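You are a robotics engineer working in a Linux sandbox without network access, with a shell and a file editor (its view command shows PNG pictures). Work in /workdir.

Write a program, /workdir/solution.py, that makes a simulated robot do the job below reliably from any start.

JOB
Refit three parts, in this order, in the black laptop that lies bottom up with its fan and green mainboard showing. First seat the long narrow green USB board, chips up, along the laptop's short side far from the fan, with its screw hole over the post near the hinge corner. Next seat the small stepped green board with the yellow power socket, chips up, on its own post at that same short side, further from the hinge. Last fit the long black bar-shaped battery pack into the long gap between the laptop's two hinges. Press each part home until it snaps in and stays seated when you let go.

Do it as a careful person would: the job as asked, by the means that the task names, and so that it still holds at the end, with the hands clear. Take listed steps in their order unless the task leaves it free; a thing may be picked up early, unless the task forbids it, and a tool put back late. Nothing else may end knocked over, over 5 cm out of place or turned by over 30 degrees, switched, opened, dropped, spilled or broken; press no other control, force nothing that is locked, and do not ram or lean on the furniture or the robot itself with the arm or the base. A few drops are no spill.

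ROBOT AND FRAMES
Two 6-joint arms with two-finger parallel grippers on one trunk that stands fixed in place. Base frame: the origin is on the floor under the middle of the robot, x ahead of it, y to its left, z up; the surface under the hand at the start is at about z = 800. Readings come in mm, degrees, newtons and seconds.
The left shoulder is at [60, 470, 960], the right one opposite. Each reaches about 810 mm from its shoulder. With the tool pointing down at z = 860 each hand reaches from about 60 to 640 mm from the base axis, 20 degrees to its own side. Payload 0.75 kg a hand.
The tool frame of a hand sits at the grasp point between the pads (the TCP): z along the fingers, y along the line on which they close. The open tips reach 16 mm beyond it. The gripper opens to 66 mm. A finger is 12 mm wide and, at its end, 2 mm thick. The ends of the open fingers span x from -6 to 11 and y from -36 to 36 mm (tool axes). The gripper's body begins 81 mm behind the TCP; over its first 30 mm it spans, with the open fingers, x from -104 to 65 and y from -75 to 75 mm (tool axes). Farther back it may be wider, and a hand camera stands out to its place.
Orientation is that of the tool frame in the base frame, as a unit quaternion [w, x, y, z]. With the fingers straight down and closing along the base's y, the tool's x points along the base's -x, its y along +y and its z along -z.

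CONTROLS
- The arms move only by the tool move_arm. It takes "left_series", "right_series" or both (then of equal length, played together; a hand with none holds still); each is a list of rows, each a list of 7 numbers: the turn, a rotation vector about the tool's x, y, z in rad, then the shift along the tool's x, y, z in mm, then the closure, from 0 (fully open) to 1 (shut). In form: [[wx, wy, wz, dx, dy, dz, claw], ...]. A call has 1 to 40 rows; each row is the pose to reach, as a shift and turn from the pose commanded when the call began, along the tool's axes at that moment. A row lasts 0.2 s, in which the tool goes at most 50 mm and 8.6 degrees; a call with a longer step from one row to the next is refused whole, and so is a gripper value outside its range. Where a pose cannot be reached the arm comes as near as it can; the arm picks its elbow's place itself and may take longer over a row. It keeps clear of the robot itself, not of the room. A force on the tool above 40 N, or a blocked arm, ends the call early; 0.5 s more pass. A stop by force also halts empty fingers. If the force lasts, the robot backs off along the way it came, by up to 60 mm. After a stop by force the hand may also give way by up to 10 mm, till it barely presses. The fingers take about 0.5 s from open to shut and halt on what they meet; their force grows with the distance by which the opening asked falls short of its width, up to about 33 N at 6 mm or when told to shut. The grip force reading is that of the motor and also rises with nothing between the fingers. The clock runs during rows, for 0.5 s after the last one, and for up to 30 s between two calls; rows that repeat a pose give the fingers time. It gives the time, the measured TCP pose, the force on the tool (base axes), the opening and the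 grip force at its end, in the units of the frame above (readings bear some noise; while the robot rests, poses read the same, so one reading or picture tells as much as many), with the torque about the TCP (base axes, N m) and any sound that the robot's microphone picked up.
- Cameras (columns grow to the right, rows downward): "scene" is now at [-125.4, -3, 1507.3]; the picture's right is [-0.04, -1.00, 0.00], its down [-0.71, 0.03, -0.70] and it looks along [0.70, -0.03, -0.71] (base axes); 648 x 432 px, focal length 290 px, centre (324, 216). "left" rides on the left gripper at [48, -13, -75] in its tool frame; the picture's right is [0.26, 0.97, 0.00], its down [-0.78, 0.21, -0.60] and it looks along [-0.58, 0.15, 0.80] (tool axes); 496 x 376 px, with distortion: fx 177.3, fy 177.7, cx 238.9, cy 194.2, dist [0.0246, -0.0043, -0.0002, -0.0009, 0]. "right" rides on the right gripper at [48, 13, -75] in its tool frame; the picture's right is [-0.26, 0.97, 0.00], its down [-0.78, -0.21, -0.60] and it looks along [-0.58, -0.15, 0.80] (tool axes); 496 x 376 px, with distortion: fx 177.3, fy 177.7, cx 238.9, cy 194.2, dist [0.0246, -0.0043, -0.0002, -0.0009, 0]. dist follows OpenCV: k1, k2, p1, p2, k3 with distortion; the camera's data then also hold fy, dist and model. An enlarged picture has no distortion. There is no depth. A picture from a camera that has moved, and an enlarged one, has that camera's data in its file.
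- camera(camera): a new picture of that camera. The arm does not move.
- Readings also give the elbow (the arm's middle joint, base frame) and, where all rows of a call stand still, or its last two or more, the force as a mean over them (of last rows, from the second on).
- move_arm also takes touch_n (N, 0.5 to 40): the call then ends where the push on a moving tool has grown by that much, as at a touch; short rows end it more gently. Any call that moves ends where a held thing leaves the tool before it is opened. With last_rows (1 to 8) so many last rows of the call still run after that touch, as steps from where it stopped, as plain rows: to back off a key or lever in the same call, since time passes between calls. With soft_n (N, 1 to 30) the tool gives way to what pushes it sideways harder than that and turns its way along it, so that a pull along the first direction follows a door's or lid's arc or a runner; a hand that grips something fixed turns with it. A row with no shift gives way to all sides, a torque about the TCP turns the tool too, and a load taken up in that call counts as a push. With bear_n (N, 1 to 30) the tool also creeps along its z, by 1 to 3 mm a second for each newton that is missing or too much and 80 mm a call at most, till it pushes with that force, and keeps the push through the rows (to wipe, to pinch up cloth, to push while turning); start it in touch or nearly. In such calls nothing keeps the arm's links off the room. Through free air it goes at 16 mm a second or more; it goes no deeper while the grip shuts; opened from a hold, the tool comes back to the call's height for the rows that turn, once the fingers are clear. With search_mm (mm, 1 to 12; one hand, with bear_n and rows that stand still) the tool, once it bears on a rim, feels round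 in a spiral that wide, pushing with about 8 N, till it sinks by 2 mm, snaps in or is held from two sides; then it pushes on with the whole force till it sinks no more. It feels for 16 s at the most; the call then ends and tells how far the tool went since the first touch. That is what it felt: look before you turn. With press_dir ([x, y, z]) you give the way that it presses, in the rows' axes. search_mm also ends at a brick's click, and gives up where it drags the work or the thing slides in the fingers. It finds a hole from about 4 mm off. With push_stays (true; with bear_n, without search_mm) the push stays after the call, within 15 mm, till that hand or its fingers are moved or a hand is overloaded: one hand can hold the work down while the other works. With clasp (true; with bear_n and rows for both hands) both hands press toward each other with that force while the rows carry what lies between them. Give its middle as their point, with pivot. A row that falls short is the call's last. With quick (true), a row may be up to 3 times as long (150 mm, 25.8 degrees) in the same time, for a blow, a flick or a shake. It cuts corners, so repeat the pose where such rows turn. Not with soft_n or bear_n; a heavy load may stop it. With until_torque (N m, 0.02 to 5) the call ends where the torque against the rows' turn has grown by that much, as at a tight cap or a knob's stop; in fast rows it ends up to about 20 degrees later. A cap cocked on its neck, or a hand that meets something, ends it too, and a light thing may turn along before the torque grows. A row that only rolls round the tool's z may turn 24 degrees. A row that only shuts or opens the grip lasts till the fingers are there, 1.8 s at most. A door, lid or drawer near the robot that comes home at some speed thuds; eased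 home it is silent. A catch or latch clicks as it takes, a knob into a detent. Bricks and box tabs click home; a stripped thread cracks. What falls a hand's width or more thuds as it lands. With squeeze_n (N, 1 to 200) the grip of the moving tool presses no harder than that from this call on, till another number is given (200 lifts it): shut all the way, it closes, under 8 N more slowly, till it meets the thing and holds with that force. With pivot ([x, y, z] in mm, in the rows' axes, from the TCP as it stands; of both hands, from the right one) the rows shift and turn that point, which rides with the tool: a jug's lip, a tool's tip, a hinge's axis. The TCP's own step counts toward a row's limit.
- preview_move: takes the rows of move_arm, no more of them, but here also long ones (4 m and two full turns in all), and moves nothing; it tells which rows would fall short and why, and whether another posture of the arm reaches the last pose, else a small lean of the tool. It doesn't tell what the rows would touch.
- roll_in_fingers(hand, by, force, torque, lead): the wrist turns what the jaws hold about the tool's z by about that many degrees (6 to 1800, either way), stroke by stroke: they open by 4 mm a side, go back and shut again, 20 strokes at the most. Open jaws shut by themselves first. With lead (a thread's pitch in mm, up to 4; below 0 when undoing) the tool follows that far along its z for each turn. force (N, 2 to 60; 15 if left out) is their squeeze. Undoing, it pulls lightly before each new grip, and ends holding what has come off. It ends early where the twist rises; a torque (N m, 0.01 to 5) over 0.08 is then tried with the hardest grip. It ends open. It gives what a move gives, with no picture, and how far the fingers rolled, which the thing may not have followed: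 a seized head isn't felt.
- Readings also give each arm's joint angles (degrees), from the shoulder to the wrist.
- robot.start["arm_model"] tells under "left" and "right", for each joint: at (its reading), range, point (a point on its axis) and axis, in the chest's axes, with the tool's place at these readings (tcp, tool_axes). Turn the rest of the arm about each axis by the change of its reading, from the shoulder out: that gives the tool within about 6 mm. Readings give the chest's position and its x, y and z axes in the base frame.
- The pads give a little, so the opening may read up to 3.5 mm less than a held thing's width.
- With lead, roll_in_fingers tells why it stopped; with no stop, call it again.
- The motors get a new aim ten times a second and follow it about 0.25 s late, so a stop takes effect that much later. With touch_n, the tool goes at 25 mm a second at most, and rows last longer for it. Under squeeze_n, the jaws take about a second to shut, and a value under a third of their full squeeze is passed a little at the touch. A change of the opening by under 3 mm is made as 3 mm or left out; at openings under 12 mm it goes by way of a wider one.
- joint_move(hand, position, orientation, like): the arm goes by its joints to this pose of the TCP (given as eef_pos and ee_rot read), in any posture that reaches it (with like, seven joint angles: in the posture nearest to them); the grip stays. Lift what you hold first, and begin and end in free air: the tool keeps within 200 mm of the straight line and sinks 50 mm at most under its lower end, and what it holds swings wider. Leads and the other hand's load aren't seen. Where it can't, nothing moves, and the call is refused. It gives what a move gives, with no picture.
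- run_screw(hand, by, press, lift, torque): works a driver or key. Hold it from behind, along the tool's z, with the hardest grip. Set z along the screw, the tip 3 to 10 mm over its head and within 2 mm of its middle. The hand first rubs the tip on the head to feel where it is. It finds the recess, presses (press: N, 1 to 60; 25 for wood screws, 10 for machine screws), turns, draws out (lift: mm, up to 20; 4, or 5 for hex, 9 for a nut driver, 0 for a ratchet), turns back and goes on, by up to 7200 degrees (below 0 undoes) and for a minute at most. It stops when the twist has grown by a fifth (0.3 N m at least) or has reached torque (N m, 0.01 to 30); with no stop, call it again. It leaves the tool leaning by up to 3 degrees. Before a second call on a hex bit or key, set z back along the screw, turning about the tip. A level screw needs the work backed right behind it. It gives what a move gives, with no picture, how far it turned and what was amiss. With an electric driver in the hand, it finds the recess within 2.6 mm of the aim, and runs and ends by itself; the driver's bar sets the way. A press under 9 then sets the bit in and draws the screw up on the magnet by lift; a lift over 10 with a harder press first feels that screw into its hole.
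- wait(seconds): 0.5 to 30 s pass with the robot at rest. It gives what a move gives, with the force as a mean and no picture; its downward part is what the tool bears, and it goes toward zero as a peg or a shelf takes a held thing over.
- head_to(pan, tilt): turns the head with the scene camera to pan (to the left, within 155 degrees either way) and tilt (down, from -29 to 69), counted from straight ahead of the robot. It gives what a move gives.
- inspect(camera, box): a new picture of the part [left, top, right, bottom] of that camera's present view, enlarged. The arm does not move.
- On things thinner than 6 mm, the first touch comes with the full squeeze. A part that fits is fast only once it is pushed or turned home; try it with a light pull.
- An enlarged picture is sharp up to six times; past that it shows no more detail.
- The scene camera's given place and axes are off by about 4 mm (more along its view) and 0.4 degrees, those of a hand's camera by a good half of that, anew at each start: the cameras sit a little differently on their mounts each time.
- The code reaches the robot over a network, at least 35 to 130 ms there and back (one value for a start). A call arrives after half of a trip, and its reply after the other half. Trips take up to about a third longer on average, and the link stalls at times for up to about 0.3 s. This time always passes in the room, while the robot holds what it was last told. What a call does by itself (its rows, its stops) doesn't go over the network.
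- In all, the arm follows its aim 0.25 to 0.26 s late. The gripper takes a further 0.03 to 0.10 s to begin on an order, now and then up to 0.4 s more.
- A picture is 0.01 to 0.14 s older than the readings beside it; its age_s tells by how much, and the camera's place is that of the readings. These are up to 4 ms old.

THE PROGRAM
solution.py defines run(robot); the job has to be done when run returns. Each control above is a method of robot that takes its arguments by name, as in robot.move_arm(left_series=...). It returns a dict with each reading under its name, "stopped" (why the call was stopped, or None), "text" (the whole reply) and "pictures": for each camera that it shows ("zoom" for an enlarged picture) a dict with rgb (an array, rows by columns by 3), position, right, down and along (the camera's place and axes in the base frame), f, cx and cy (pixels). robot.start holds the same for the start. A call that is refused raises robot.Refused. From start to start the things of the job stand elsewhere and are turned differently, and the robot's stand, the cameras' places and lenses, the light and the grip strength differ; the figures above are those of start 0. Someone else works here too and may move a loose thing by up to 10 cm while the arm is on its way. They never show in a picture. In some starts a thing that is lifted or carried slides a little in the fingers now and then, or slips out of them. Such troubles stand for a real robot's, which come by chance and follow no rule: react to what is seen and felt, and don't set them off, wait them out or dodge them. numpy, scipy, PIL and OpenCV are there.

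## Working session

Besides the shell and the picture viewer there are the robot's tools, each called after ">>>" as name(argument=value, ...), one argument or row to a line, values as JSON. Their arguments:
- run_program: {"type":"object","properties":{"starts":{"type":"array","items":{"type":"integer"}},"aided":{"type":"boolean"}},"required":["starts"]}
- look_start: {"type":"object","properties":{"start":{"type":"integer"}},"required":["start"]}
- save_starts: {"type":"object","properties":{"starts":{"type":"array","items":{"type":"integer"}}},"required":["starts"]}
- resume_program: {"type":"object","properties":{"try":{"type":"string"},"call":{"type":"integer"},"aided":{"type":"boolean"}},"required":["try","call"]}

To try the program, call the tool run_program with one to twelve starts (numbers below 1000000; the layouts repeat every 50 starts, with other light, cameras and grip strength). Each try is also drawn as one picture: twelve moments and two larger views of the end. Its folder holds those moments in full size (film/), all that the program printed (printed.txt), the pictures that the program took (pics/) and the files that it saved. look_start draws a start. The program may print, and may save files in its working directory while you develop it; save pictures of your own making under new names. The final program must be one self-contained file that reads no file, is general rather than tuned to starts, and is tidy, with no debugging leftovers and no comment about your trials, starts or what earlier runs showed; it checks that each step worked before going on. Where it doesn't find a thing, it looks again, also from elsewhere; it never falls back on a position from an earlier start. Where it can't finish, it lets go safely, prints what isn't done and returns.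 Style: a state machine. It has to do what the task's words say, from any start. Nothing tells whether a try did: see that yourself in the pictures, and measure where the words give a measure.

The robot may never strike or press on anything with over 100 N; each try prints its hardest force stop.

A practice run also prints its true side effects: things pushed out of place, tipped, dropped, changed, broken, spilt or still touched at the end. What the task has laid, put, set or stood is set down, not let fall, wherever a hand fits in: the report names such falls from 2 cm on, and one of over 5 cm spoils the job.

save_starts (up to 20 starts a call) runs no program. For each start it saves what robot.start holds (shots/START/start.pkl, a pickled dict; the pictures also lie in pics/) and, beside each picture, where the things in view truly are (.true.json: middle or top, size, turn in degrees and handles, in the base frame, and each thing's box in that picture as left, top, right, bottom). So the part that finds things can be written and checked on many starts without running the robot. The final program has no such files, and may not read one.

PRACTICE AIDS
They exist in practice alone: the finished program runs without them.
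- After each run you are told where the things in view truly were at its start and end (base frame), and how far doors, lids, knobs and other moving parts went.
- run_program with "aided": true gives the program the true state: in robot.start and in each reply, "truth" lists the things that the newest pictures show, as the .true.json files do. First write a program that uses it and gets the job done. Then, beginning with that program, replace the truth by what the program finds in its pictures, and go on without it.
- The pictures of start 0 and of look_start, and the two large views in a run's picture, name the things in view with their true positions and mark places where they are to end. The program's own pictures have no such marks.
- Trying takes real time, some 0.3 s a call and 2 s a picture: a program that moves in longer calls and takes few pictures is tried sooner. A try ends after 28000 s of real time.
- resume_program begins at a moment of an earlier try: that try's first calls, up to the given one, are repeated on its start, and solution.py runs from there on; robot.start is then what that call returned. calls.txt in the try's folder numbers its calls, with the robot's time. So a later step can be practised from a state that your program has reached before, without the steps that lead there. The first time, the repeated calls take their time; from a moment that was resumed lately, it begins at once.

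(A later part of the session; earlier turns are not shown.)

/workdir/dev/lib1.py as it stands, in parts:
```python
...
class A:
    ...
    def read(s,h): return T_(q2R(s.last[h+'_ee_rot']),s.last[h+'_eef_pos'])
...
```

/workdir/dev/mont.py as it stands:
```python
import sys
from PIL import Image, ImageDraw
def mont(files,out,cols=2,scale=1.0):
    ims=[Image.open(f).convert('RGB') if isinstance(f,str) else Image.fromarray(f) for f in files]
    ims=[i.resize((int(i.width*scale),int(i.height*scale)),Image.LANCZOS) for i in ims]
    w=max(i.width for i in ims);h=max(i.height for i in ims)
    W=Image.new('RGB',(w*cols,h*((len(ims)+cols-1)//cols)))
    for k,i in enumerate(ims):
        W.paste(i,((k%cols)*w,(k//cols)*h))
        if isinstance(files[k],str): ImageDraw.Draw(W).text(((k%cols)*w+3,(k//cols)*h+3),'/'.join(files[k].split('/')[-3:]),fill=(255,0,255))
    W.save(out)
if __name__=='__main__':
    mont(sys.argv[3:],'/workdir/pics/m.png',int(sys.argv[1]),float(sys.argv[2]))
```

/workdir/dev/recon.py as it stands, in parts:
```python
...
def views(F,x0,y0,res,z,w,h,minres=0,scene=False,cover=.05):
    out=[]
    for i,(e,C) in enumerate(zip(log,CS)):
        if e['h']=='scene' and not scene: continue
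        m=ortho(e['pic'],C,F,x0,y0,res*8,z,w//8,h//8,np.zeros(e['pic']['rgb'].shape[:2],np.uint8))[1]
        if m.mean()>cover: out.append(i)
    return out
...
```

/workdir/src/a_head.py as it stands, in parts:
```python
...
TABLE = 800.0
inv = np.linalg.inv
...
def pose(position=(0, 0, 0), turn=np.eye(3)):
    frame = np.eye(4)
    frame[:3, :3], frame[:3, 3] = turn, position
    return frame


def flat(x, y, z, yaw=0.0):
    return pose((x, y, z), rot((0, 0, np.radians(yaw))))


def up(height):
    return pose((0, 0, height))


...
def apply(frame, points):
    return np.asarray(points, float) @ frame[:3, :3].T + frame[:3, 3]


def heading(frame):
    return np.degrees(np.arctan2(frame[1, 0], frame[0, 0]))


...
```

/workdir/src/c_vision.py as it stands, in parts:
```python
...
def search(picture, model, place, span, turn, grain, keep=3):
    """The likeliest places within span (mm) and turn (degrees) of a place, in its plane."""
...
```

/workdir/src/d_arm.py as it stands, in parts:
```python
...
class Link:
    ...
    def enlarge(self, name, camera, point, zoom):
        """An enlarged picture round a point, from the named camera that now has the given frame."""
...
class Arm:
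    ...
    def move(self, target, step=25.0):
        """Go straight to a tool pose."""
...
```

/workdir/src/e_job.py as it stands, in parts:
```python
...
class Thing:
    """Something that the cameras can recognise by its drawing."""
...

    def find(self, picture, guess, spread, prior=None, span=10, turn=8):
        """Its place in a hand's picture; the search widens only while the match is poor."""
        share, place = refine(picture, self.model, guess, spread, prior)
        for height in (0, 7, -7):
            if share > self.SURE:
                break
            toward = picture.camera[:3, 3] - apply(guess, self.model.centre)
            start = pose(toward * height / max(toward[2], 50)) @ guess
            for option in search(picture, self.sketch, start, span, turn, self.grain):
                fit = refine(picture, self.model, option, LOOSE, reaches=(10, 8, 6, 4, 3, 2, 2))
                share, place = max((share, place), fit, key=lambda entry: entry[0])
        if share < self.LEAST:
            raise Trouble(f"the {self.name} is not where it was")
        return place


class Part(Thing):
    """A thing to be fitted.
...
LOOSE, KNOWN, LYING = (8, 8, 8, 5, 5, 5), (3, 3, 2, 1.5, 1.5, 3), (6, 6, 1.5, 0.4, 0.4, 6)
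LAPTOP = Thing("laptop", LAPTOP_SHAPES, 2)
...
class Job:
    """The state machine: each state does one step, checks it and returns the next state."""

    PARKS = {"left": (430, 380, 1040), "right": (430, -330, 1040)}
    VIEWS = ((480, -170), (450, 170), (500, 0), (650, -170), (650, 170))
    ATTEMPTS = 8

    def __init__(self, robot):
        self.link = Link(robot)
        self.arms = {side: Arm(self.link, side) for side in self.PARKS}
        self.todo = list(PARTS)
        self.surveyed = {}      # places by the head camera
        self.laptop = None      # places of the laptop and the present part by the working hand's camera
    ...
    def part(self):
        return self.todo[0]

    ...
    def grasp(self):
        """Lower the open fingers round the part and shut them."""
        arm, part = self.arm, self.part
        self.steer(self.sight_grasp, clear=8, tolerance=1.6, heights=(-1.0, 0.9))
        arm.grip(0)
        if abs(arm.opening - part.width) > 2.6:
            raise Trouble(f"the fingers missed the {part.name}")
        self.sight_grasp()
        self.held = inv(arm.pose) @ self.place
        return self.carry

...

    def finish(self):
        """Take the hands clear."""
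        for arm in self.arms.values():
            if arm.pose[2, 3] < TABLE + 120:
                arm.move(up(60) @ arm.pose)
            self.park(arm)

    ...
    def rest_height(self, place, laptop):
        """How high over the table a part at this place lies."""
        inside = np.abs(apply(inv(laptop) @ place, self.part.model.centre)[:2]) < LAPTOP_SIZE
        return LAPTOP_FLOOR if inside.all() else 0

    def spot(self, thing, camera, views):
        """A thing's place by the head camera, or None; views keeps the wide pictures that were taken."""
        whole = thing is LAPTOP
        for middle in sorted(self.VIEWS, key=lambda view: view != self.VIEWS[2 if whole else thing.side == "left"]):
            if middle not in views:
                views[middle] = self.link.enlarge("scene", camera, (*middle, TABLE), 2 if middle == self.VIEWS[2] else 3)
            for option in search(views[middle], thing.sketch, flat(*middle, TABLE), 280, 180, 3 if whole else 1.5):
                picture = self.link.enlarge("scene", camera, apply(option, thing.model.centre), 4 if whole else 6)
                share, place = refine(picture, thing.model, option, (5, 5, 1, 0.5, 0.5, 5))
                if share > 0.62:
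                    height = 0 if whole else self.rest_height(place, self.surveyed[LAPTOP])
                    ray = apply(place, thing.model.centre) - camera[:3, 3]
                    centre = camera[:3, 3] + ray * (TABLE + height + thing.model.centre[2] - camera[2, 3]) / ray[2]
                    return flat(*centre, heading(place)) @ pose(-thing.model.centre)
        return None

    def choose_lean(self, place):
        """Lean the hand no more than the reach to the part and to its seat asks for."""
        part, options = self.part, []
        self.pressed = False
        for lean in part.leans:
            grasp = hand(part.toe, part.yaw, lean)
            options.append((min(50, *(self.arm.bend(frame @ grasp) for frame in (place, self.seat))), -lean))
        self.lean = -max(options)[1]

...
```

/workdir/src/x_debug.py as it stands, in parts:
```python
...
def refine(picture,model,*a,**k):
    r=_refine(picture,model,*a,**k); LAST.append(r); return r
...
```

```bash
            raise Trouble(f"the {self.part.name} has slipped out")

    def sight_grasp(self):
        """Look at the part; gives the tool's goal and how far, sideways and upward, the fingers are from it."""
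        arm, part = self.arm, self.part
        self.place = part.find(arm.look(apply(self.place, part.model.centre), 1.6), self.place, KNOWN)
        miss = apply(inv(self.place) @ arm.pose, TOE) - part.toe
        return self.place @ hand(part.toe, part.yaw, self.lean), np.hypot(*miss[:2]), miss[2]

    def sight_both(self, guess, spread, prior=None, span=10):
        """Measure the part and the laptop in one picture; gives how far the part is from its seat."""
        part = self.part
        middle = apply(guess, part.model.centre)
        inward = self.laptop[:3, 3] - middle
        picture = self.arm.look(middle + 18 * inward / np.linalg.norm(inward), 1.3)
        self.place = part.find(picture, guess, spread, prior)
        for hull in part.hulls:
            picture.hide(apply(self.place, hull))
        self.laptop = LAPTOP.find(picture, self.laptop, LOOSE, span=span)
        return part.misfit(inv(self.seat) @ self.place)

    def sight_seat(self, span=10):
        """Look at the held part; gives the tool's goal and how far, sideways and upward, the part is from its seat."""
        self.check_grip()
        misfit = self.sight_both(self.arm.pose @ self.held, KNOWN, span=span)
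        self.held = inv(self.arm.pose) @ self.place
        return self.seat @ inv(self.held), *misfit

    def sight_lying(self):
        return self.sight_both(self.place, KNOWN, self.seat)

    def steer(self, sight, clear, tolerance, heights):
        """Come down on the goal that sight measures; below the height clear, only while in line with it."""
        arm = self.arm
        for count in range(24):
            goal, across, height = sight()
            slack = 1 + count / 20
            touching = height < clear and arm.force[2] > 9
            if self.snapped or across < tolerance * slack and (touching or heights[0] * slack < height < heights[1] * slack):
                return
            if height > clear + 14:
                arm.settle(up(clear + 8) @ goal)
            elif height > clear + 3 or across > 3 * tolerance:
                arm.settle(up(clear) @ goal)
            elif across > tolerance * slack:
                arm.nudge(up(max(height, 3.5)) @ goal)
            else:
                arm.nudge(up(max(height - 3, 0)) @ goal)
        raise Trouble("the hand does not come down where it should")

    def push(self, force):
        """Press down ever harder until the part snaps in, then ease off."""
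        arm, aim = self.arm, self.arm.aim
        for newtons in range(4, force + 1, 3):
            if self.snapped or np.linalg.norm(arm.force) > 33:
                break
            arm.lean_on(aim, -newtons * self.laptop[:3, 2])
        arm.relax()


def run(robot):
    Job(robot).run()
E
cat > src/x_debug.py <<'E'


import pickle, time, builtins
np.set_printoptions(suppress=True, precision=2, linewidth=200)
_log=open('log.txt','w',buffering=1); FITS=[]; NPIC=[0]; TNOW=[0]
def dbg(*a): builtins.print(*a,file=_log)
def print(*a): builtins.print(*a); dbg('>>>',*a)
def six(T): return np.r_[T[:3,3],np.degrees(rotvec(T))].round(2)
def _wrap(cls,name,after=None,before=None):
    f=getattr(cls,name)
    def g(self,*a,**k):
        if before: before(self,*a,**k)
        r=f(self,*a,**k)
        if after: after(self,r,*a,**k)
        return r
    g.__name__=name; setattr(cls,name,g)
def _pic(self,r,data): self.rgb=data['rgb']; NPIC[0]+=1; self.n=NPIC[0]; self.im=None
_wrap(Picture,'__init__',_pic)
def _call(self,r,control,**k):
    TNOW[0]=r.get('t',TNOW[0])
    o=[l for l in r['text'].split('\n') if not l.startswith(('left_','chest ','head pan','right_','t:','right joints','left joints','stops so'))] if control=='move_arm' else []
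    if o or r.get('heard') or r.get('stopped'): dbg('   !!',TNOW[0],control,o,r.get('heard'),r.get('stopped'))
_wrap(Link,'__call__',_call)
def draw(picture, model, place, im=None, k=1):
    if im is None: im = cv2.resize((255*(picture.rgb/255)**.7*(.6+.4*picture.mask[...,None])).astype(np.uint8), None, fx=k, fy=k, interpolation=cv2.INTER_CUBIC)
    place=inv(picture.camera)@place
    f = edges(picture, model, place, 2)
    if f is None: return im
    seen, targets, across, strength = f
    px = picture.pixels(apply(place, model.points[seen])); miss = np.linalg.norm(targets - px, axis=1)
    for p, m, s in zip(px, miss, strength):
        u,v=np.round((p+.5)*k-.5).astype(int)
        im[max(v-(k>1),0):v+1,max(u-(k>1),0):u+1]=((0,255,255) if m<1 and s>.05 else (255,0,0))
    return im
_refine=refine; LAST=[]
def refine(picture,model,*a,**k):
    r=_refine(picture,model,*a,**k); LAST.append(r); return r
_find=Thing.find; SH={}
def _f(self,picture,guess,*a,**k):
    LAST.clear(); t=time.time()
    try: return _find(self,picture,guess,*a,**k)
    finally:
        share,place=max(LAST,key=lambda e:e[0]); SH[self.name]='%.2f'%share+('*%d'%len(LAST) if len(LAST)>1 else '')
        if len(LAST)>1: dbg('      search',self.name,picture.n,np.round([l[0] for l in LAST],2),'off',six(inv(guess)@place),'%.1fs'%(time.time()-t))
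        picture.im=draw(picture,self.model,place,picture.im); cv2.putText(picture.im,str(picture.n),(4,30),0,.5,(255,0,255),1)
        cv2.imwrite('v%03d.jpg'%picture.n,picture.im[...,::-1],[1,90])
        FITS.append((picture.n,self.name,share,inv(picture.camera)@place,picture.f,picture.centre,np.packbits(picture.mask)))
Thing.find=_f
for _s in 'prepare survey approach grasp carry land release inspect press next_part recover finish set_down relay'.split():
    if hasattr(Job,_s): _wrap(Job,_s,before=lambda self,_s=_s: dbg('==',_s,TNOW[0],self.todo[0].name if self.todo else ''))
_wrap(Job,'spot',lambda self,r,thing,*a: dbg('spot',thing.name,NPIC[0],None if r is None else six(r),'%.2f'%LAST[-1][0]))
_wrap(Job,'choose_lean',lambda self,r,place: dbg('lean',self.lean,[round(self.arm.bend(f@hand(self.part.toe,self.part.yaw,self.lean))) for f in (place,self.seat)]))
def _sg(self,r):
    A=self.arm; dbg(NPIC[0],'g',SH[self.part.name],(apply(inv(self.place)@A.pose,TOE)-self.part.toe).round(1),six(inv(r[0])@A.pose)[3:].round(1),'F',A.force,A.opening)
_wrap(Job,'sight_grasp',_sg)
def _sb(self,r,*a,**k):
    A=self.arm; e=inv(self.seat)@self.place; c=self.part.hulls[0].mean(0)
    dbg(NPIC[0],'s',SH[self.part.name],SH['laptop'],(apply(e,c)-c).round(1),six(e)[3:].round(1),'mis %.1f'%r[0],'toe',apply(inv(self.place)@A.pose,TOE).round(1),'F',A.force,A.opening)
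_wrap(Job,'sight_both',_sb)
_wrap(Arm,'lean_on',lambda self,r,aim,force: dbg('   push',round(np.linalg.norm(force)),'F',self.force,apply(self.pose,TOE).round(1)))
_wrap(Arm,'calibrate',lambda self,r: dbg('cal',self.side,r,'%.2f'%LAST[-1][0],six(LAST[-1][1])))
_run=run
def run(robot):
    try: _run(robot)
    finally: pickle.dump(FITS,open('fits.pkl','wb')); dbg('end',TNOW[0])
E
cat > mk <<'E'
#!/bin/bash
cd /workdir; cat src/{a_head,b_shapes,c_vision,d_arm,e_job}.py "$@" > solution.py; cp solution.py /tmp/sol_check.py; (cd /tmp; python3 -c "import sol_check")
E
./mk src/x_debug.py; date
```

```text
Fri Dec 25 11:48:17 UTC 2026
```

>>> run_program(
  starts=[5],
)

```text
start 5: the program ran to its end; ended at 132 s after 207 calls; force stops 0; side effects: none; picture: runs/018_start5/film.png
truly, at the start (base frame, mm): opened laptop middle [461.0, 73.0, 814.0], turned -101.0 degrees; laptop battery pack middle [283.0, 150.0, 809.0], turned -90.0 degrees; usb board middle [410.0, -149.0, 803.0], turned -90.0 degrees; cooling fan middle [449.0, 189.0, 814.0], turned to -0.0 degrees (shut 0.0, open 360.0); laptop lid middle [469.0, 71.0, 803.0], turned to -0.0 degrees (shut 0.0, open 135.0); power jack board middle [529.0, -142.0, 803.0], turned -90.0 degrees; clock battery middle [543.0, 224.0, 819.0], turned -101.0 degrees; wireless card middle [612.0, -298.0, 801.0], turned -78.0 degrees
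truly, at the end (base frame, mm): opened laptop middle [461.0, 73.0, 814.0], turned -101.0 degrees; clock battery middle [543.0, 224.0, 819.0], turned -101.0 degrees; cooling fan middle [449.0, 189.0, 814.0], turned to -0.0 degrees (shut 0.0, open 360.0); wireless card middle [612.0, -298.0, 801.0], turned -78.0 degrees; clock battery lead middle [549.0, 195.0, 818.0]; power jack board middle [529.0, -142.0, 803.0], turned -90.0 degrees; clock battery plug middle [559.0, 181.0, 816.0], turned -101.0 degrees; usb board middle [375.0, -65.0, 818.0], turned -103.0 degrees; laptop battery pack middle [283.0, 150.0, 809.0], turned -90.0 degrees; grey aerial lead middle [447.0, -28.0, 811.0]; black aerial lead middle [442.0, -24.0, 811.0]; nylon spudger middle [557.0, 670.0, 802.0], turned -89.0 degrees; laptop lid middle [469.0, 71.0, 803.0], turned to -0.0 degrees (shut 0.0, open 135.0); red tester screwdriver middle [751.0, -388.0, 811.0], turned -123.0 degrees; dust brush middle [585.0, 675.0, 808.0], turned -86.0 degrees; bottom cover middle [794.0, 481.0, 843.0], turned -165.0 degrees
truly, parts that move: cooling fan turns from 0 (shut) to 360 (open) degrees: -0 at the start, -0 to -0 on the way, -0 at the end; laptop lid turns from 0 (shut) to 135 (open) degrees: -0 at the start, -0 to -0 on the way, -0 at the end; old laptop lid turns from 0 (shut) to 130 (open) degrees: -0 at the start, -0 to -0 on the way, -0 at the end; right top drawer slides from 0 (shut) to 340 (open) mm: 0 at the start, 0 to 0 on the way, 0 at the end
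carry: the right arm was stopped: stopped in row 8 (right hand): the held thing left the tool; the commanded pose is now the measured one
survey: the USB board is not in sight
survey: the USB board is not in sight
survey: the USB board is not in sight
survey: the USB board is not in sight
survey: the USB board is not in sight
survey: the USB board is not in sight
survey: the USB board is not in sight
Not done: USB board, power socket board, battery pack
```

```bash
cd /workdir; head -30 runs/018_start5/log.txt | cut -c1-200; ls runs/018_start5/pics | head -30; ls runs/018_start5/*.jpg; sed -n 15,40p runs/018_start5/calls.txt | cut -c1-150
```

```text
== prepare 0 USB board
cal left True 0.98 [ 2.46 -0.94  1.73  0.07  0.   -0.14]
cal right True 0.97 [ 1.79 -1.93 -0.98  0.11  0.   -0.19]
== survey 7.8 USB board
spot laptop 4 [461.84  76.65 800.     0.     0.   -10.43] 0.94
spot USB board 6 [ 389.57 -137.07  800.      0.      0.      0.21] 0.87
spot power socket board 7 [ 548.53 -127.62  800.      0.      0.      0.24] 0.86
spot battery pack 9 [275.11 151.95 800.     0.     0.     0.21] 0.89
== approach 9.1 USB board
lean 35 [116, 93]
      search USB board 10 [0.12 0.72 0.29 0.32] off [ 1.43 -9.92 -0.23 -2.49 -0.28  1.06] 0.5s
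== grasp 23.0 USB board
11 g 0.73 [-1.8  7.6 52.3] [ 1.4 -0.3  2. ] F [-0.15  0.77  4.42] 22.9
12 g 0.76 [-0.4 -2.4 15.9] [-0.2 -0.2 -0.3] F [-3.37 -6.85  4.31] 22.9
13 g 0.77 [-0.2 -0.6  8.1] [-0.1 -0.   0.1] F [-1.86 -0.59 -1.75] 22.9
14 g 0.77 [0.8 0.8 6.5] [ 0.2  0.1 -0.2] F [-2.61 -1.94  5.45] 22.9
15 g 0.77 [ 0.8 -0.3  3.8] [-0.1 -0.1  0.2] F [-2.87 -2.56  5.41] 22.9
16 g 0.77 [ 0.9 -1.2  0.3] [-0.3 -0.1  0.2] F [-3.32 -6.43  4.87] 22.9
17 g 0.75 [ 0.8  0.  -0.1] [-0.3  0.2  0.5] F [-1.68 -4.37  4.61] 13.0
== carry 35.3 USB board
   !! 40.0 move_arm ['stopped in row 8 (right hand): the held thing left the tool; the commanded pose is now the measured one'] None stopped in row 8 (right hand): the held thing left the tool; the co
>>> carry: the right arm was stopped: stopped in row 8 (right hand): the held thing left the tool; the commanded pose is now the measured one
== recover 40.0 USB board
== survey 52.2 USB board
spot laptop 19 [461.84  76.65 800.     0.     0.   -10.42] 0.90
spot USB board 38 None 0.14
>>> survey: the USB board is not in sight
== recover 53.3 USB board
== survey 63.4 USB board
spot laptop 40 [461.84  76.65 800.     0.     0.   -10.42] 0.90
000_left.json
000_left.png
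000_right.json
000_right.png
000_scene.json
000_scene.png
002_zoom.json
002_zoom.png
005_zoom.json
005_zoom.png
007_scene.json
007_scene.png
008_zoom.json
008_zoom.png
009_zoom.json
009_zoom.png
010_zoom.json
010_zoom.png
011_zoom.json
011_zoom.png
012_zoom.json
012_zoom.png
013_zoom.json
013_zoom.png
014_zoom.json
014_zoom.png
019_zoom.json
019_zoom.png
020_zoom.json
020_zoom.png
runs/018_start5/v010.jpg
runs/018_start5/v011.jpg
runs/018_start5/v012.jpg
runs/018_start5/v013.jpg
runs/018_start5/v014.jpg
runs/018_start5/v015.jpg
runs/018_start5/v016.jpg
runs/018_start5/v017.jpg
15 21.0 s move_arm
16 23.0 s move_arm
17 23.1 s inspect
18 23.4 s inspect
19 25.3 s move_arm
20 26.5 s move_arm
21 26.6 s inspect
22 27.9 s move_arm
23 29.1 s move_arm
24 29.2 s inspect
25 30.5 s move_arm
26 30.6 s inspect
27 31.8 s move_arm
28 31.9 s inspect
29 33.2 s move_arm
30 33.3 s inspect
31 35.3 s move_arm
32 35.4 s inspect
33 37.5 s move_arm
34 40.0 s move_arm
35 42.5 s move_arm
36 44.7 s move_arm
37 46.3 s move_arm
38 52.2 s move_arm
39 53.3 s head_to
40 53.4 s camera
```

View /workdir/runs/018_start5/film.png

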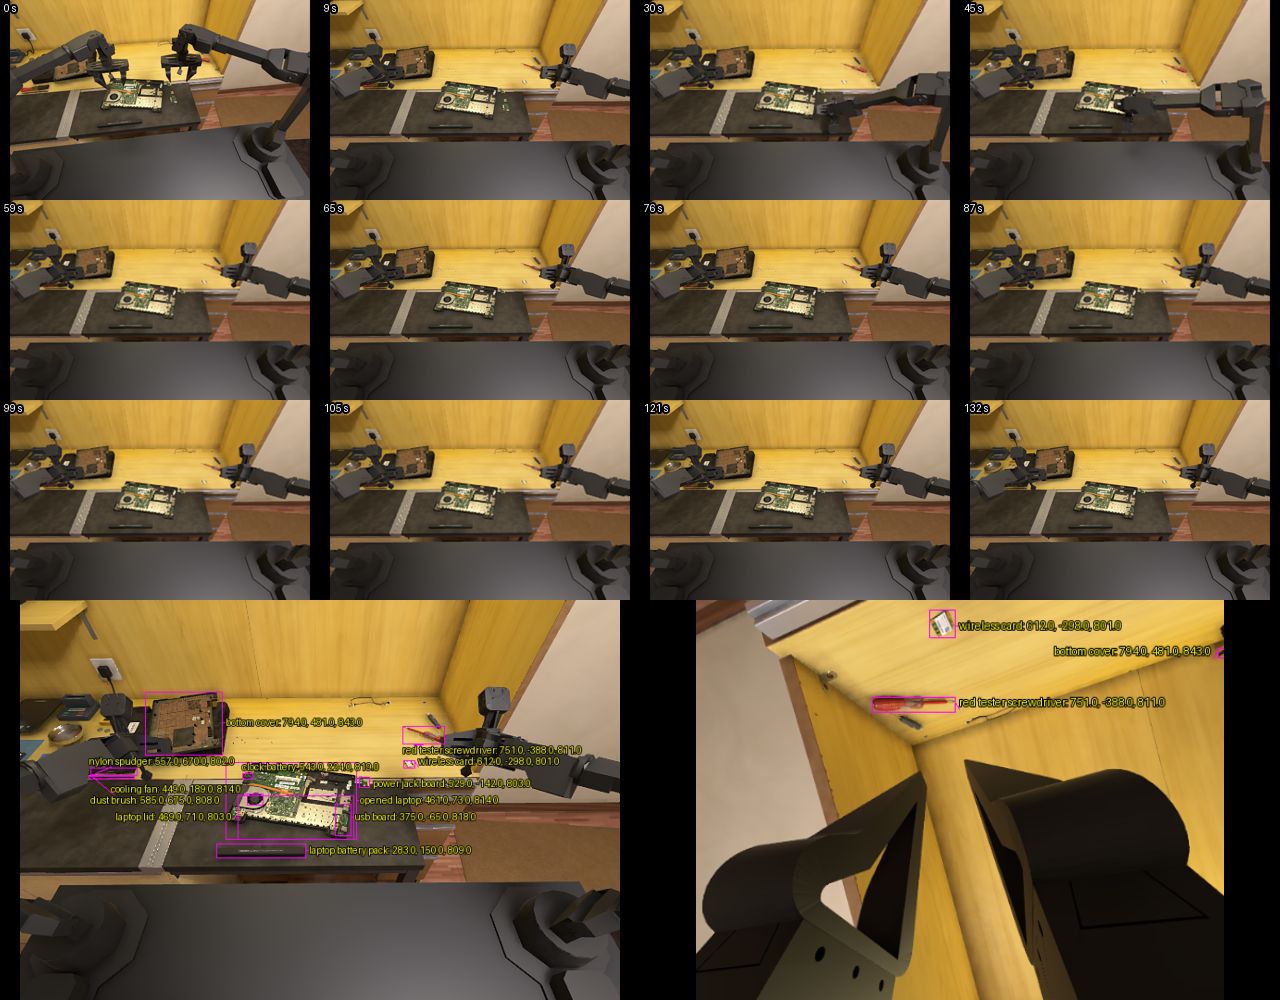

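```bash
cd /workdir && ls runs/018_start5/pics/*.png | sed -n 20,45p | xargs -n1 basename | tr '\n' ' '; python3 dev/mont.py 2 1 runs/018_start5/v017.jpg runs/018_start5/pics/04{2,3,4}_zoom.png
```

```text
034_zoom.png 036_zoom.png 047_scene.png 048_zoom.png 049_zoom.png 050_zoom.png 051_zoom.png 052_zoom.png 053_zoom.png 054_zoom.png 055_zoom.png 056_zoom.png 057_zoom.png 058_zoom.png 060_zoom.png 061_zoom.png 062_zoom.png 063_zoom.png 064_zoom.png 065_zoom.png 066_zoom.png 067_zoom.png 068_zoom.png 069_zoom.png 073_scene.png 074_zoom.png Traceback (most recent call last):
  File "/workdir/dev/mont.py", line 13, in <module>
    mont(sys.argv[3:],'/workdir/pics/m.png',int(sys.argv[1]),float(sys.argv[2]))
    ~~~~^^^^^^^^^^^^^^^^^^^^^^^^^^^^^^^^^^^^^^^^^^^^^^^^^^^^^^^^^^^^^^^^^^^^^^^^
  File "/workdir/dev/mont.py", line 4, in mont
    ims=[Image.open(f).convert('RGB') if isinstance(f,str) else Image.fromarray(f) for f in files]
         ~~~~~~~~~~^^^
    fp = builtins.open(filename, "rb")
FileNotFoundError: [Errno 2] No such file or directory: 'runs/018_start5/pics/042_zoom.png'
```

View /workdir/pics/m.png

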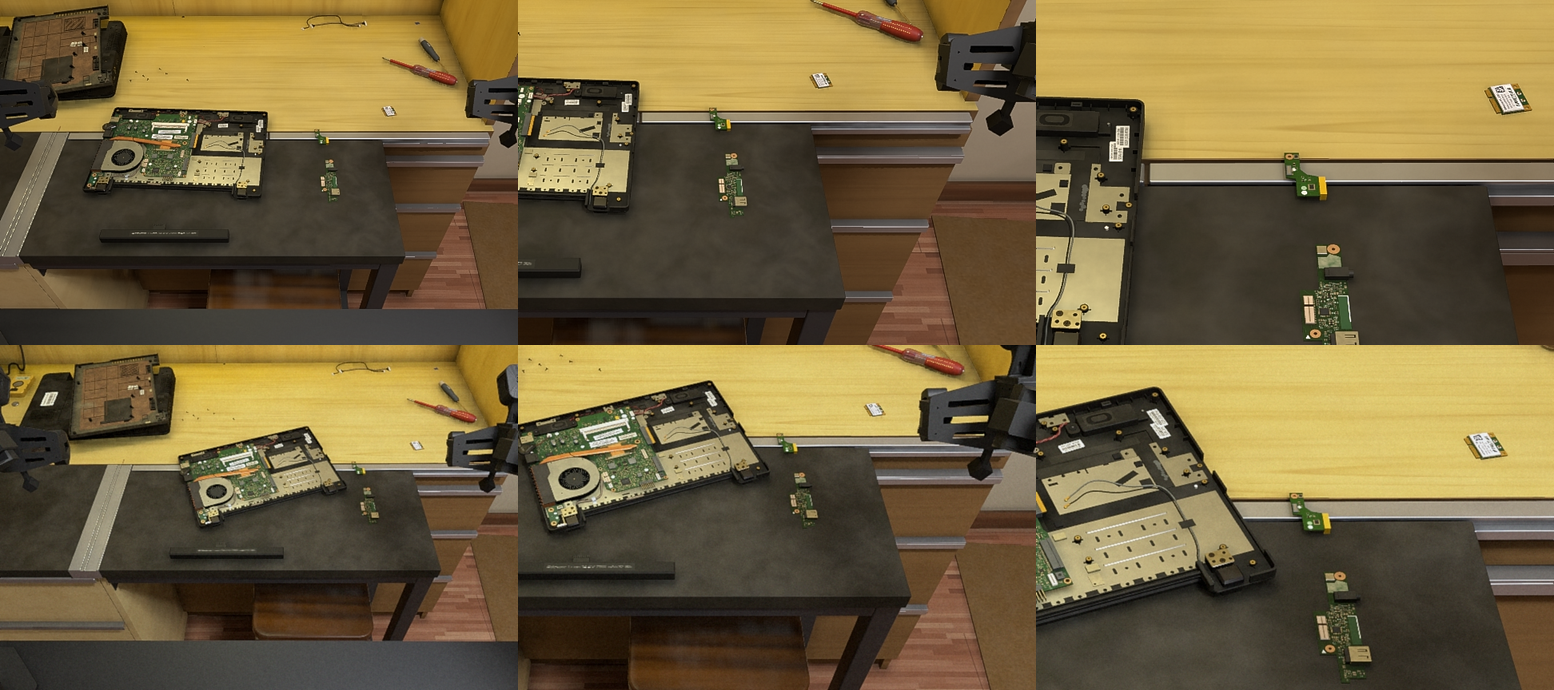

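```bash
cd /workdir && python3 dev/mont.py 2 1 runs/018_start5/v017.jpg runs/018_start5/pics/05{1,2,3}_zoom.png; grep -n "spot USB" runs/018_start5/log.txt; sed -n 40,52p runs/018_start5/calls.txt
```

```text
6:spot USB board 6 [ 389.57 -137.07  800.      0.      0.      0.21] 0.87
26:spot USB board 38 None 0.14
31:spot USB board 59 None 0.18
36:spot USB board 80 None 0.16
41:spot USB board 101 None 0.16
46:spot USB board 122 None 0.16
51:spot USB board 143 None 0.18
56:spot USB board 164 None 0.16
40 53.4 s camera
41 53.5 s inspect
42 54.8 s inspect
43 55.0 s inspect
44 56.0 s inspect
45 56.1 s inspect
46 56.4 s inspect
47 56.5 s inspect
48 57.5 s inspect
49 57.7 s inspect
50 57.8 s inspect
51 58.9 s inspect
52 59.0 s inspect
```

View /workdir/pics/m.png

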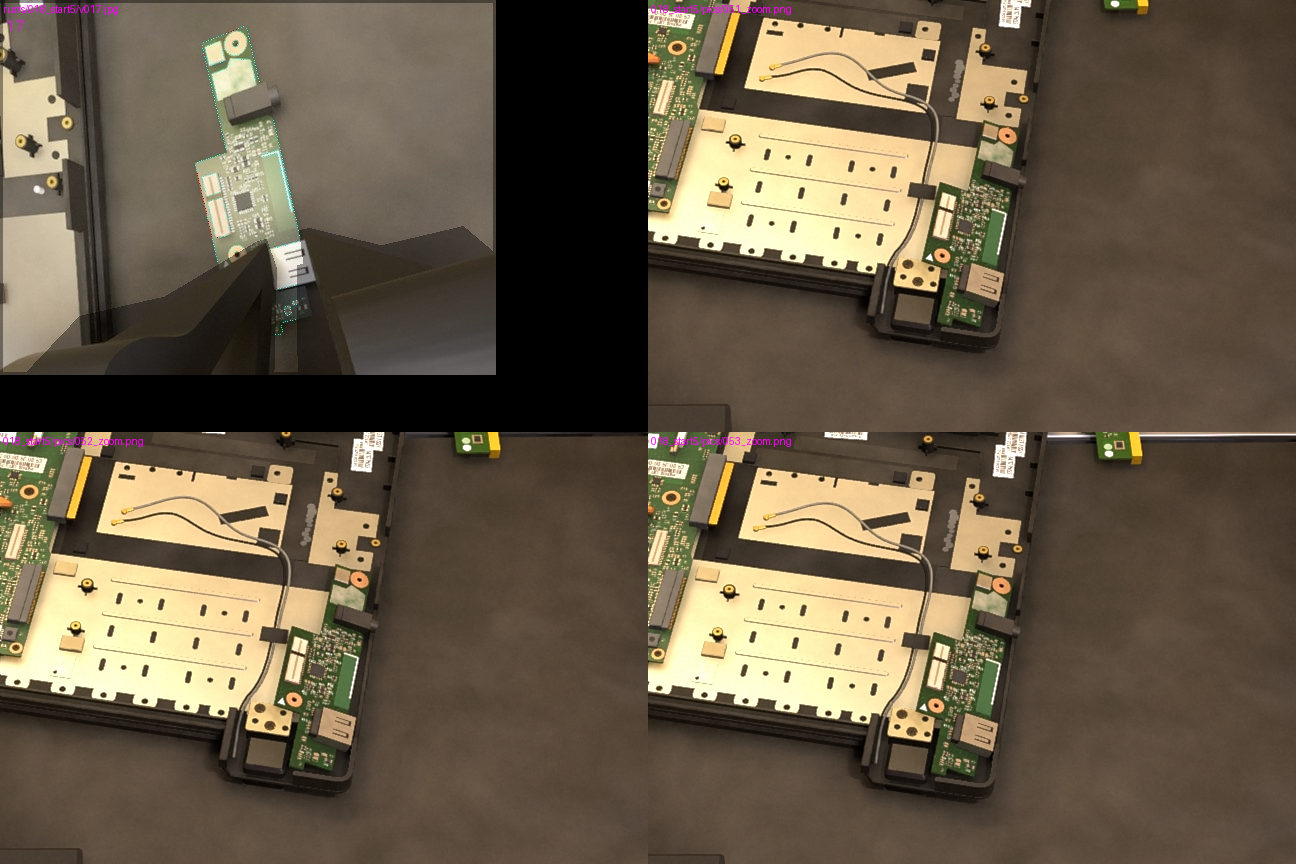

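```bash
cd /workdir && python3 - <<'E'
s=open('src/e_job.py').read()
def rep(a,b):
    global s
    assert s.count(a)==1,a
    s=s.replace(a,b)
rep('''    def find(self, picture, guess, spread, prior=None, span=10, turn=8):
        """Its place in a hand's picture; the search widens only while the match is poor."""
        share, place = refine(picture, self.model, guess, spread, prior)
        for height in (0, 7, -7):
            if share > self.SURE:
                break
            toward = picture.camera[:3, 3] - apply(guess, self.model.centre)
            start = pose(toward * height / max(toward[2], 50)) @ guess
''','''    def match(self, picture, guess, spread, prior=None, span=10, turn=8):
        """The share of its edges that a picture confirms, and its place; the search widens while that is poor."""
        share, place = refine(picture, self.model, guess, spread, prior)
        toward = picture.camera[:3, 3] - apply(guess, self.model.centre)
        for height in (0, 7, -7):
            if share > self.SURE:
                break
            start = pose(toward * height / max(toward[2], 50)) @ guess
''')
rep('''key=lambda entry: entry[0])
        if share < self.LEAST:
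''','''key=lambda entry: entry[0])
        return share, place

    def find(self, picture, guess, spread, **search_options):
        share, place = self.match(picture, guess, spread, **search_options)
        if share < self.LEAST:
''')
rep("self.place = part.find(picture, guess, spread, prior)","self.place = part.find(picture, guess, spread, prior=prior)")
a=s.index('    def spot(self'); b=s.index('    def choose_lean')
s=s[:a]+'''    def spot(self, thing, camera, views):
        """A thing's place by the head camera, or None; views keeps the wide pictures that were taken."""
        whole = thing is LAPTOP
        stops = [(500, 30, 2)] if whole else []
        if self.surveyed.get(thing) is not None and not whole:
            stops.append((*apply(self.surveyed[thing], thing.model.centre)[:2], 5))
        stops += self.VIEWS[::-1 if not whole and thing.side == "left" else 1]
        for x, y, zoom in stops:
            if (x, y) not in views:
                views[x, y] = self.link.enlarge("scene", camera, (x, y, TABLE), zoom)
            start = flat(x, y, TABLE)
            for option in search(views[x, y], thing.sketch, start, 850 / zoom, 180, 3 if whole else 1.5):
                picture = self.link.enlarge("scene", camera, apply(option, thing.model.centre), 4 if whole else 6)
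                share, place = thing.match(picture, option, LOOSE, span=6)
                if share > thing.SURE:
                    height = 0 if whole else self.rest_height(place, self.surveyed[LAPTOP])
                    ray = apply(place, thing.model.centre) - camera[:3, 3]
                    centre = camera[:3, 3] + ray * (TABLE + height + thing.model.centre[2] - camera[2, 3]) / ray[2]
                    return flat(*centre, heading(place)) @ pose(-thing.model.centre)
        return None

'''+s[b:]
rep("VIEWS = ((480, -170), (450, 170), (500, 0), (650, -170), (650, 170))","VIEWS = ((480, -170, 3), (450, 170, 3))")
rep('''        arm = self.arm
        self.held = None
        if arm.pose[2, 3] < TABLE + 120:
''','''        arm = self.arm
        if self.held is not None:
            self.surveyed[self.part] = arm.pose @ self.held
            if arm.opening > self.part.width - 4:
                return self.release if self.snapped else self.put_back
            self.held = None
        if arm.pose[2, 3] < TABLE + 120:
''')
rep('''    def finish(self):
''','''    def put_back(self):
        """Lay the held part down where it was taken."""
        arm = self.arm
        arm.move(up(max(self.pickup[2, 3] + 30 - arm.pose[2, 3], 12)) @ arm.pose, step=8)
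        arm.move(up(arm.pose[2, 3] - self.pickup[2, 3]) @ self.pickup, step=20)
        while arm.pose[2, 3] > self.pickup[2, 3] + 1.5 and arm.force[2] < 9:
            arm.move(up(max(arm.pose[2, 3] - self.pickup[2, 3] - 5, 0)) @ self.pickup)
        self.surveyed[self.part], self.held = arm.pose @ self.held, None
        return self.recover

    def finish(self):
''')
rep("        self.held = inv(arm.pose) @ self.place\n        return self.carry","        self.held, self.pickup = inv(arm.pose) @ self.place, arm.pose\n        return self.carry")
open('src/e_job.py','w').write(s)
s=open('src/x_debug.py').read()
rep("_find=Thing.find","_find=Thing.match"); rep("Thing.find=_f","Thing.match=_f"); rep("set_down relay","put_back relay")
open('src/x_debug.py','w').write(s)
E
./mk src/x_debug.py
```

```text
(no output)
```

>>> run_program(
  starts=[5,0,1,3],
)

```text
start 5: the program ran to its end; ended at 580 s after 477 calls; force stops 0; side effects: battery pack tipped; battery pack is still touched; picture: runs/019_start5/film.png
truly, at the start (base frame, mm): opened laptop middle [461.0, 73.0, 814.0], turned -101.0 degrees; laptop battery pack middle [283.0, 150.0, 809.0], turned -90.0 degrees; usb board middle [410.0, -149.0, 803.0], turned -90.0 degrees; cooling fan middle [449.0, 189.0, 814.0], turned to -0.0 degrees (shut 0.0, open 360.0); laptop lid middle [469.0, 71.0, 803.0], turned to -0.0 degrees (shut 0.0, open 135.0); power jack board middle [529.0, -142.0, 803.0], turned -90.0 degrees; clock battery middle [543.0, 224.0, 819.0], turned -101.0 degrees; wireless card middle [612.0, -298.0, 801.0], turned -78.0 degrees
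truly, at the end (base frame, mm): opened laptop middle [461.0, 73.0, 814.0], turned -101.0 degrees; laptop battery pack middle [447.0, 383.0, 1032.0], turned -160.0 degrees; wireless card middle [612.0, -298.0, 801.0], turned -78.0 degrees; clock battery middle [542.0, 224.0, 819.0], turned -101.0 degrees; cooling fan middle [449.0, 188.0, 814.0], turned to 0.0 degrees (shut 0.0, open 360.0); power jack board middle [455.0, -83.0, 814.0], turned -105.0 degrees; usb board middle [379.0, -66.0, 815.0], turned -103.0 degrees; red tester screwdriver middle [751.0, -388.0, 811.0], turned -123.0 degrees; nylon spudger middle [557.0, 670.0, 802.0], turned -89.0 degrees; laptop lid middle [469.0, 71.0, 803.0], turned to -0.0 degrees (shut 0.0, open 135.0); dust brush middle [585.0, 675.0, 808.0], turned -86.0 degrees; black aerial plug middle [460.0, 26.0, 811.0], turned -77.0 degrees; bottom cover middle [794.0, 481.0, 843.0], turned -165.0 degrees; old laptop middle [781.0, 529.0, 823.0], turned -85.0 degrees; old laptop lid middle [780.0, 529.0, 804.0], turned to -0.0 degrees (shut 0.0, open 130.0)
truly, parts that move: cooling fan turns from 0 (shut) to 360 (open) degrees: -0 at the start, -0 to -0 on the way, 0 at the end; laptop lid turns from 0 (shut) to 135 (open) degrees: -0 at the start, -0 to -0 on the way, -0 at the end; old laptop lid turns from 0 (shut) to 130 (open) degrees: -0 at the start, -0 to -0 on the way, -0 at the end; right top drawer slides from 0 (shut) to 340 (open) mm: 0 at the start, 0 to 0 on the way, 0 at the end
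land: the laptop is not where it was
carry: the left arm was stopped: stopped in row 8 (left hand): the held thing left the tool; the commanded pose is now the measured one
land: the laptop is not where it was
land: the laptop is not where it was
land: the laptop is not where it was
carry: the left arm was stopped: stopped in row 6 (left hand): the held thing left the tool; the commanded pose is now the measured one
land: the laptop is not where it was
land: the laptop is not where it was
Not done: battery pack

start 0: the program ran to its end; ended at 288 s after 300 calls; force stops 0; side effects: none; picture: runs/019_start0/film.png
truly, at the start (base frame, mm): opened laptop middle [495.0, 77.0, 814.0], turned -91.0 degrees; usb board middle [460.0, -199.0, 803.0], turned -90.0 degrees; laptop battery pack middle [333.0, 100.0, 809.0], turned -90.0 degrees; power jack board middle [578.0, -192.0, 803.0], turned -90.0 degrees; cooling fan middle [464.0, 189.0, 814.0], turned to -0.0 degrees (shut 0.0, open 360.0); laptop lid middle [504.0, 77.0, 803.0], turned to -0.0 degrees (shut 0.0, open 135.0); wireless card middle [662.0, -348.0, 801.0], turned -78.0 degrees; clock battery middle [550.0, 240.0, 819.0], turned -91.0 degrees
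truly, at the end (base frame, mm): opened laptop middle [497.0, 76.0, 814.0], turned -91.0 degrees; clock battery middle [552.0, 239.0, 819.0], turned -91.0 degrees; cooling fan middle [466.0, 188.0, 814.0], turned to -0.0 degrees (shut 0.0, open 360.0); wireless card middle [662.0, -348.0, 801.0], turned -78.0 degrees; usb board middle [439.0, -74.0, 815.0], turned -94.0 degrees; power jack board middle [518.0, -78.0, 814.0], turned -91.0 degrees; nylon spudger middle [607.0, 619.0, 802.0], turned -89.0 degrees; laptop battery pack middle [395.0, 81.0, 814.0], turned -91.0 degrees; grey aerial lead middle [500.0, -25.0, 811.0]; black aerial lead middle [495.0, -22.0, 811.0]; dust brush middle [635.0, 625.0, 808.0], turned -86.0 degrees; laptop lid middle [506.0, 76.0, 803.0], turned to -0.0 degrees (shut 0.0, open 135.0); grey aerial plug middle [511.0, 27.0, 811.0], turned -60.0 degrees; black aerial plug middle [504.0, 30.0, 811.0], turned -67.0 degrees; red tester screwdriver middle [800.0, -438.0, 811.0], turned -123.0 degrees
truly, parts that move: cooling fan turns from 0 (shut) to 360 (open) degrees: -0 at the start, -0 to -0 on the way, -0 at the end; laptop lid turns from 0 (shut) to 135 (open) degrees: -0 at the start, -0 to -0 on the way, -0 at the end; right top drawer slides from 0 (shut) to 340 (open) mm: 0 at the start, 0 to 0 on the way, 0 at the end
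inspect: the battery pack has not snapped in
survey: the battery pack is not in sight
survey: the battery pack is not in sight
survey: the battery pack is not in sight
survey: the battery pack is not in sight
survey: the battery pack is not in sight
survey: the battery pack is not in sight
survey: the battery pack is not in sight
Not done: battery pack

start 1: the program ran to its end; ended at 386 s after 308 calls; force stops 0; side effects: none; picture: runs/019_start1/film.png
truly, at the start (base frame, mm): opened laptop middle [470.0, 110.0, 814.0], turned -87.0 degrees; cooling fan middle [431.0, 219.0, 814.0], turned to -0.0 degrees (shut 0.0, open 360.0); usb board middle [410.0, -99.0, 803.0], turned -90.0 degrees; laptop battery pack middle [283.0, 200.0, 809.0], turned -90.0 degrees; laptop lid middle [479.0, 110.0, 803.0], turned to -0.0 degrees (shut 0.0, open 135.0); clock battery middle [513.0, 276.0, 819.0], turned -87.0 degrees; black aerial lead middle [475.0, 11.0, 811.0]; grey aerial lead middle [481.0, 9.0, 811.0]; power jack board middle [528.0, -92.0, 803.0], turned -90.0 degrees; wireless card middle [612.0, -248.0, 801.0], turned -78.0 degrees
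truly, at the end (base frame, mm): opened laptop middle [470.0, 110.0, 814.0], turned -87.0 degrees; clock battery middle [513.0, 277.0, 819.0], turned -87.0 degrees; cooling fan middle [431.0, 220.0, 814.0], turned to 0.0 degrees (shut 0.0, open 360.0); wireless card middle [612.0, -248.0, 801.0], turned -78.0 degrees; usb board middle [423.0, -44.0, 815.0], turned -89.0 degrees; power jack board middle [501.0, -42.0, 814.0], turned -89.0 degrees; laptop battery pack middle [369.0, 105.0, 816.0], turned -87.0 degrees; laptop lid middle [478.0, 111.0, 803.0], turned to -0.0 degrees (shut 0.0, open 135.0); red tester screwdriver middle [750.0, -338.0, 811.0], turned -123.0 degrees; black aerial plug middle [480.0, 64.0, 811.0], turned -63.0 degrees; grey aerial plug middle [487.0, 62.0, 811.0], turned -56.0 degrees; grey aerial lead middle [480.0, 9.0, 811.0]; black aerial lead middle [475.0, 11.0, 811.0]; nylon spudger middle [557.0, 719.0, 802.0], turned -89.0 degrees; bottom cover middle [794.0, 531.0, 843.0], turned -165.0 degrees; old laptop middle [781.0, 579.0, 823.0], turned -85.0 degrees
truly, parts that move: cooling fan turns from 0 (shut) to 360 (open) degrees: -0 at the start, -0 to -0 on the way, 0 at the end; laptop lid turns from 0 (shut) to 135 (open) degrees: -0 at the start, -0 to -0 on the way, -0 at the end; right top drawer slides from 0 (shut) to 340 (open) mm: 0 at the start, 0 to 0 on the way, 0 at the end
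land: the laptop is not where it was
land: the laptop is not where it was
All three parts are seated.

start 3: the program ran to its end; ended at 109 s after 93 calls; force stops 0; side effects: none; picture: runs/019_start3/film.png
truly, at the start (base frame, mm): opened laptop middle [534.0, 197.0, 814.0], turned -93.0 degrees; laptop battery pack middle [333.0, 200.0, 809.0], turned -90.0 degrees; usb board middle [460.0, -99.0, 803.0], turned -90.0 degrees; black aerial lead middle [529.0, 98.0, 811.0]; grey aerial lead middle [535.0, 95.0, 811.0]; cooling fan middle [506.0, 310.0, 814.0], turned to -0.0 degrees (shut 0.0, open 360.0); laptop lid middle [543.0, 197.0, 803.0], turned to -0.0 degrees (shut 0.0, open 135.0); power jack board middle [578.0, -92.0, 803.0], turned -90.0 degrees; clock battery middle [593.0, 358.0, 819.0], turned -93.0 degrees
truly, at the end (base frame, mm): opened laptop middle [534.0, 197.0, 814.0], turned -93.0 degrees; usb board middle [472.0, 48.0, 815.0], turned -93.0 degrees; black aerial lead middle [529.0, 98.0, 811.0]; grey aerial lead middle [535.0, 95.0, 811.0]; black aerial plug middle [540.0, 150.0, 811.0], turned -68.0 degrees; grey aerial plug middle [547.0, 147.0, 811.0], turned -61.0 degrees; laptop lid middle [543.0, 197.0, 803.0], turned to -0.0 degrees (shut 0.0, open 135.0); power jack board middle [578.0, -92.0, 803.0], turned -90.0 degrees; laptop battery pack middle [333.0, 200.0, 809.0], turned -90.0 degrees; cooling fan middle [506.0, 310.0, 814.0], turned to -0.0 degrees (shut 0.0, open 360.0); clock battery middle [593.0, 358.0, 819.0], turned -93.0 degrees; wireless card middle [662.0, -248.0, 801.0], turned -78.0 degrees
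truly, parts that move: cooling fan turns from 0 (shut) to 360 (open) degrees: -0 at the start, -0 to -0 on the way, -0 at the end; laptop lid turns from 0 (shut) to 135 (open) degrees: -0 at the start, -0 to -0 on the way, -0 at the end; right top drawer slides from 0 (shut) to 340 (open) mm: 0 at the start, 0 to 0 on the way, 0 at the end
press: the way is out of reach
recover: the way is out of reach
recover: the way is out of reach
recover: the way is out of reach
recover: the way is out of reach
recover: the way is out of reach
recover: the way is out of reach
recover: the way is out of reach
finish: the way is out of reach
Not done: USB board, power socket board, battery pack
```

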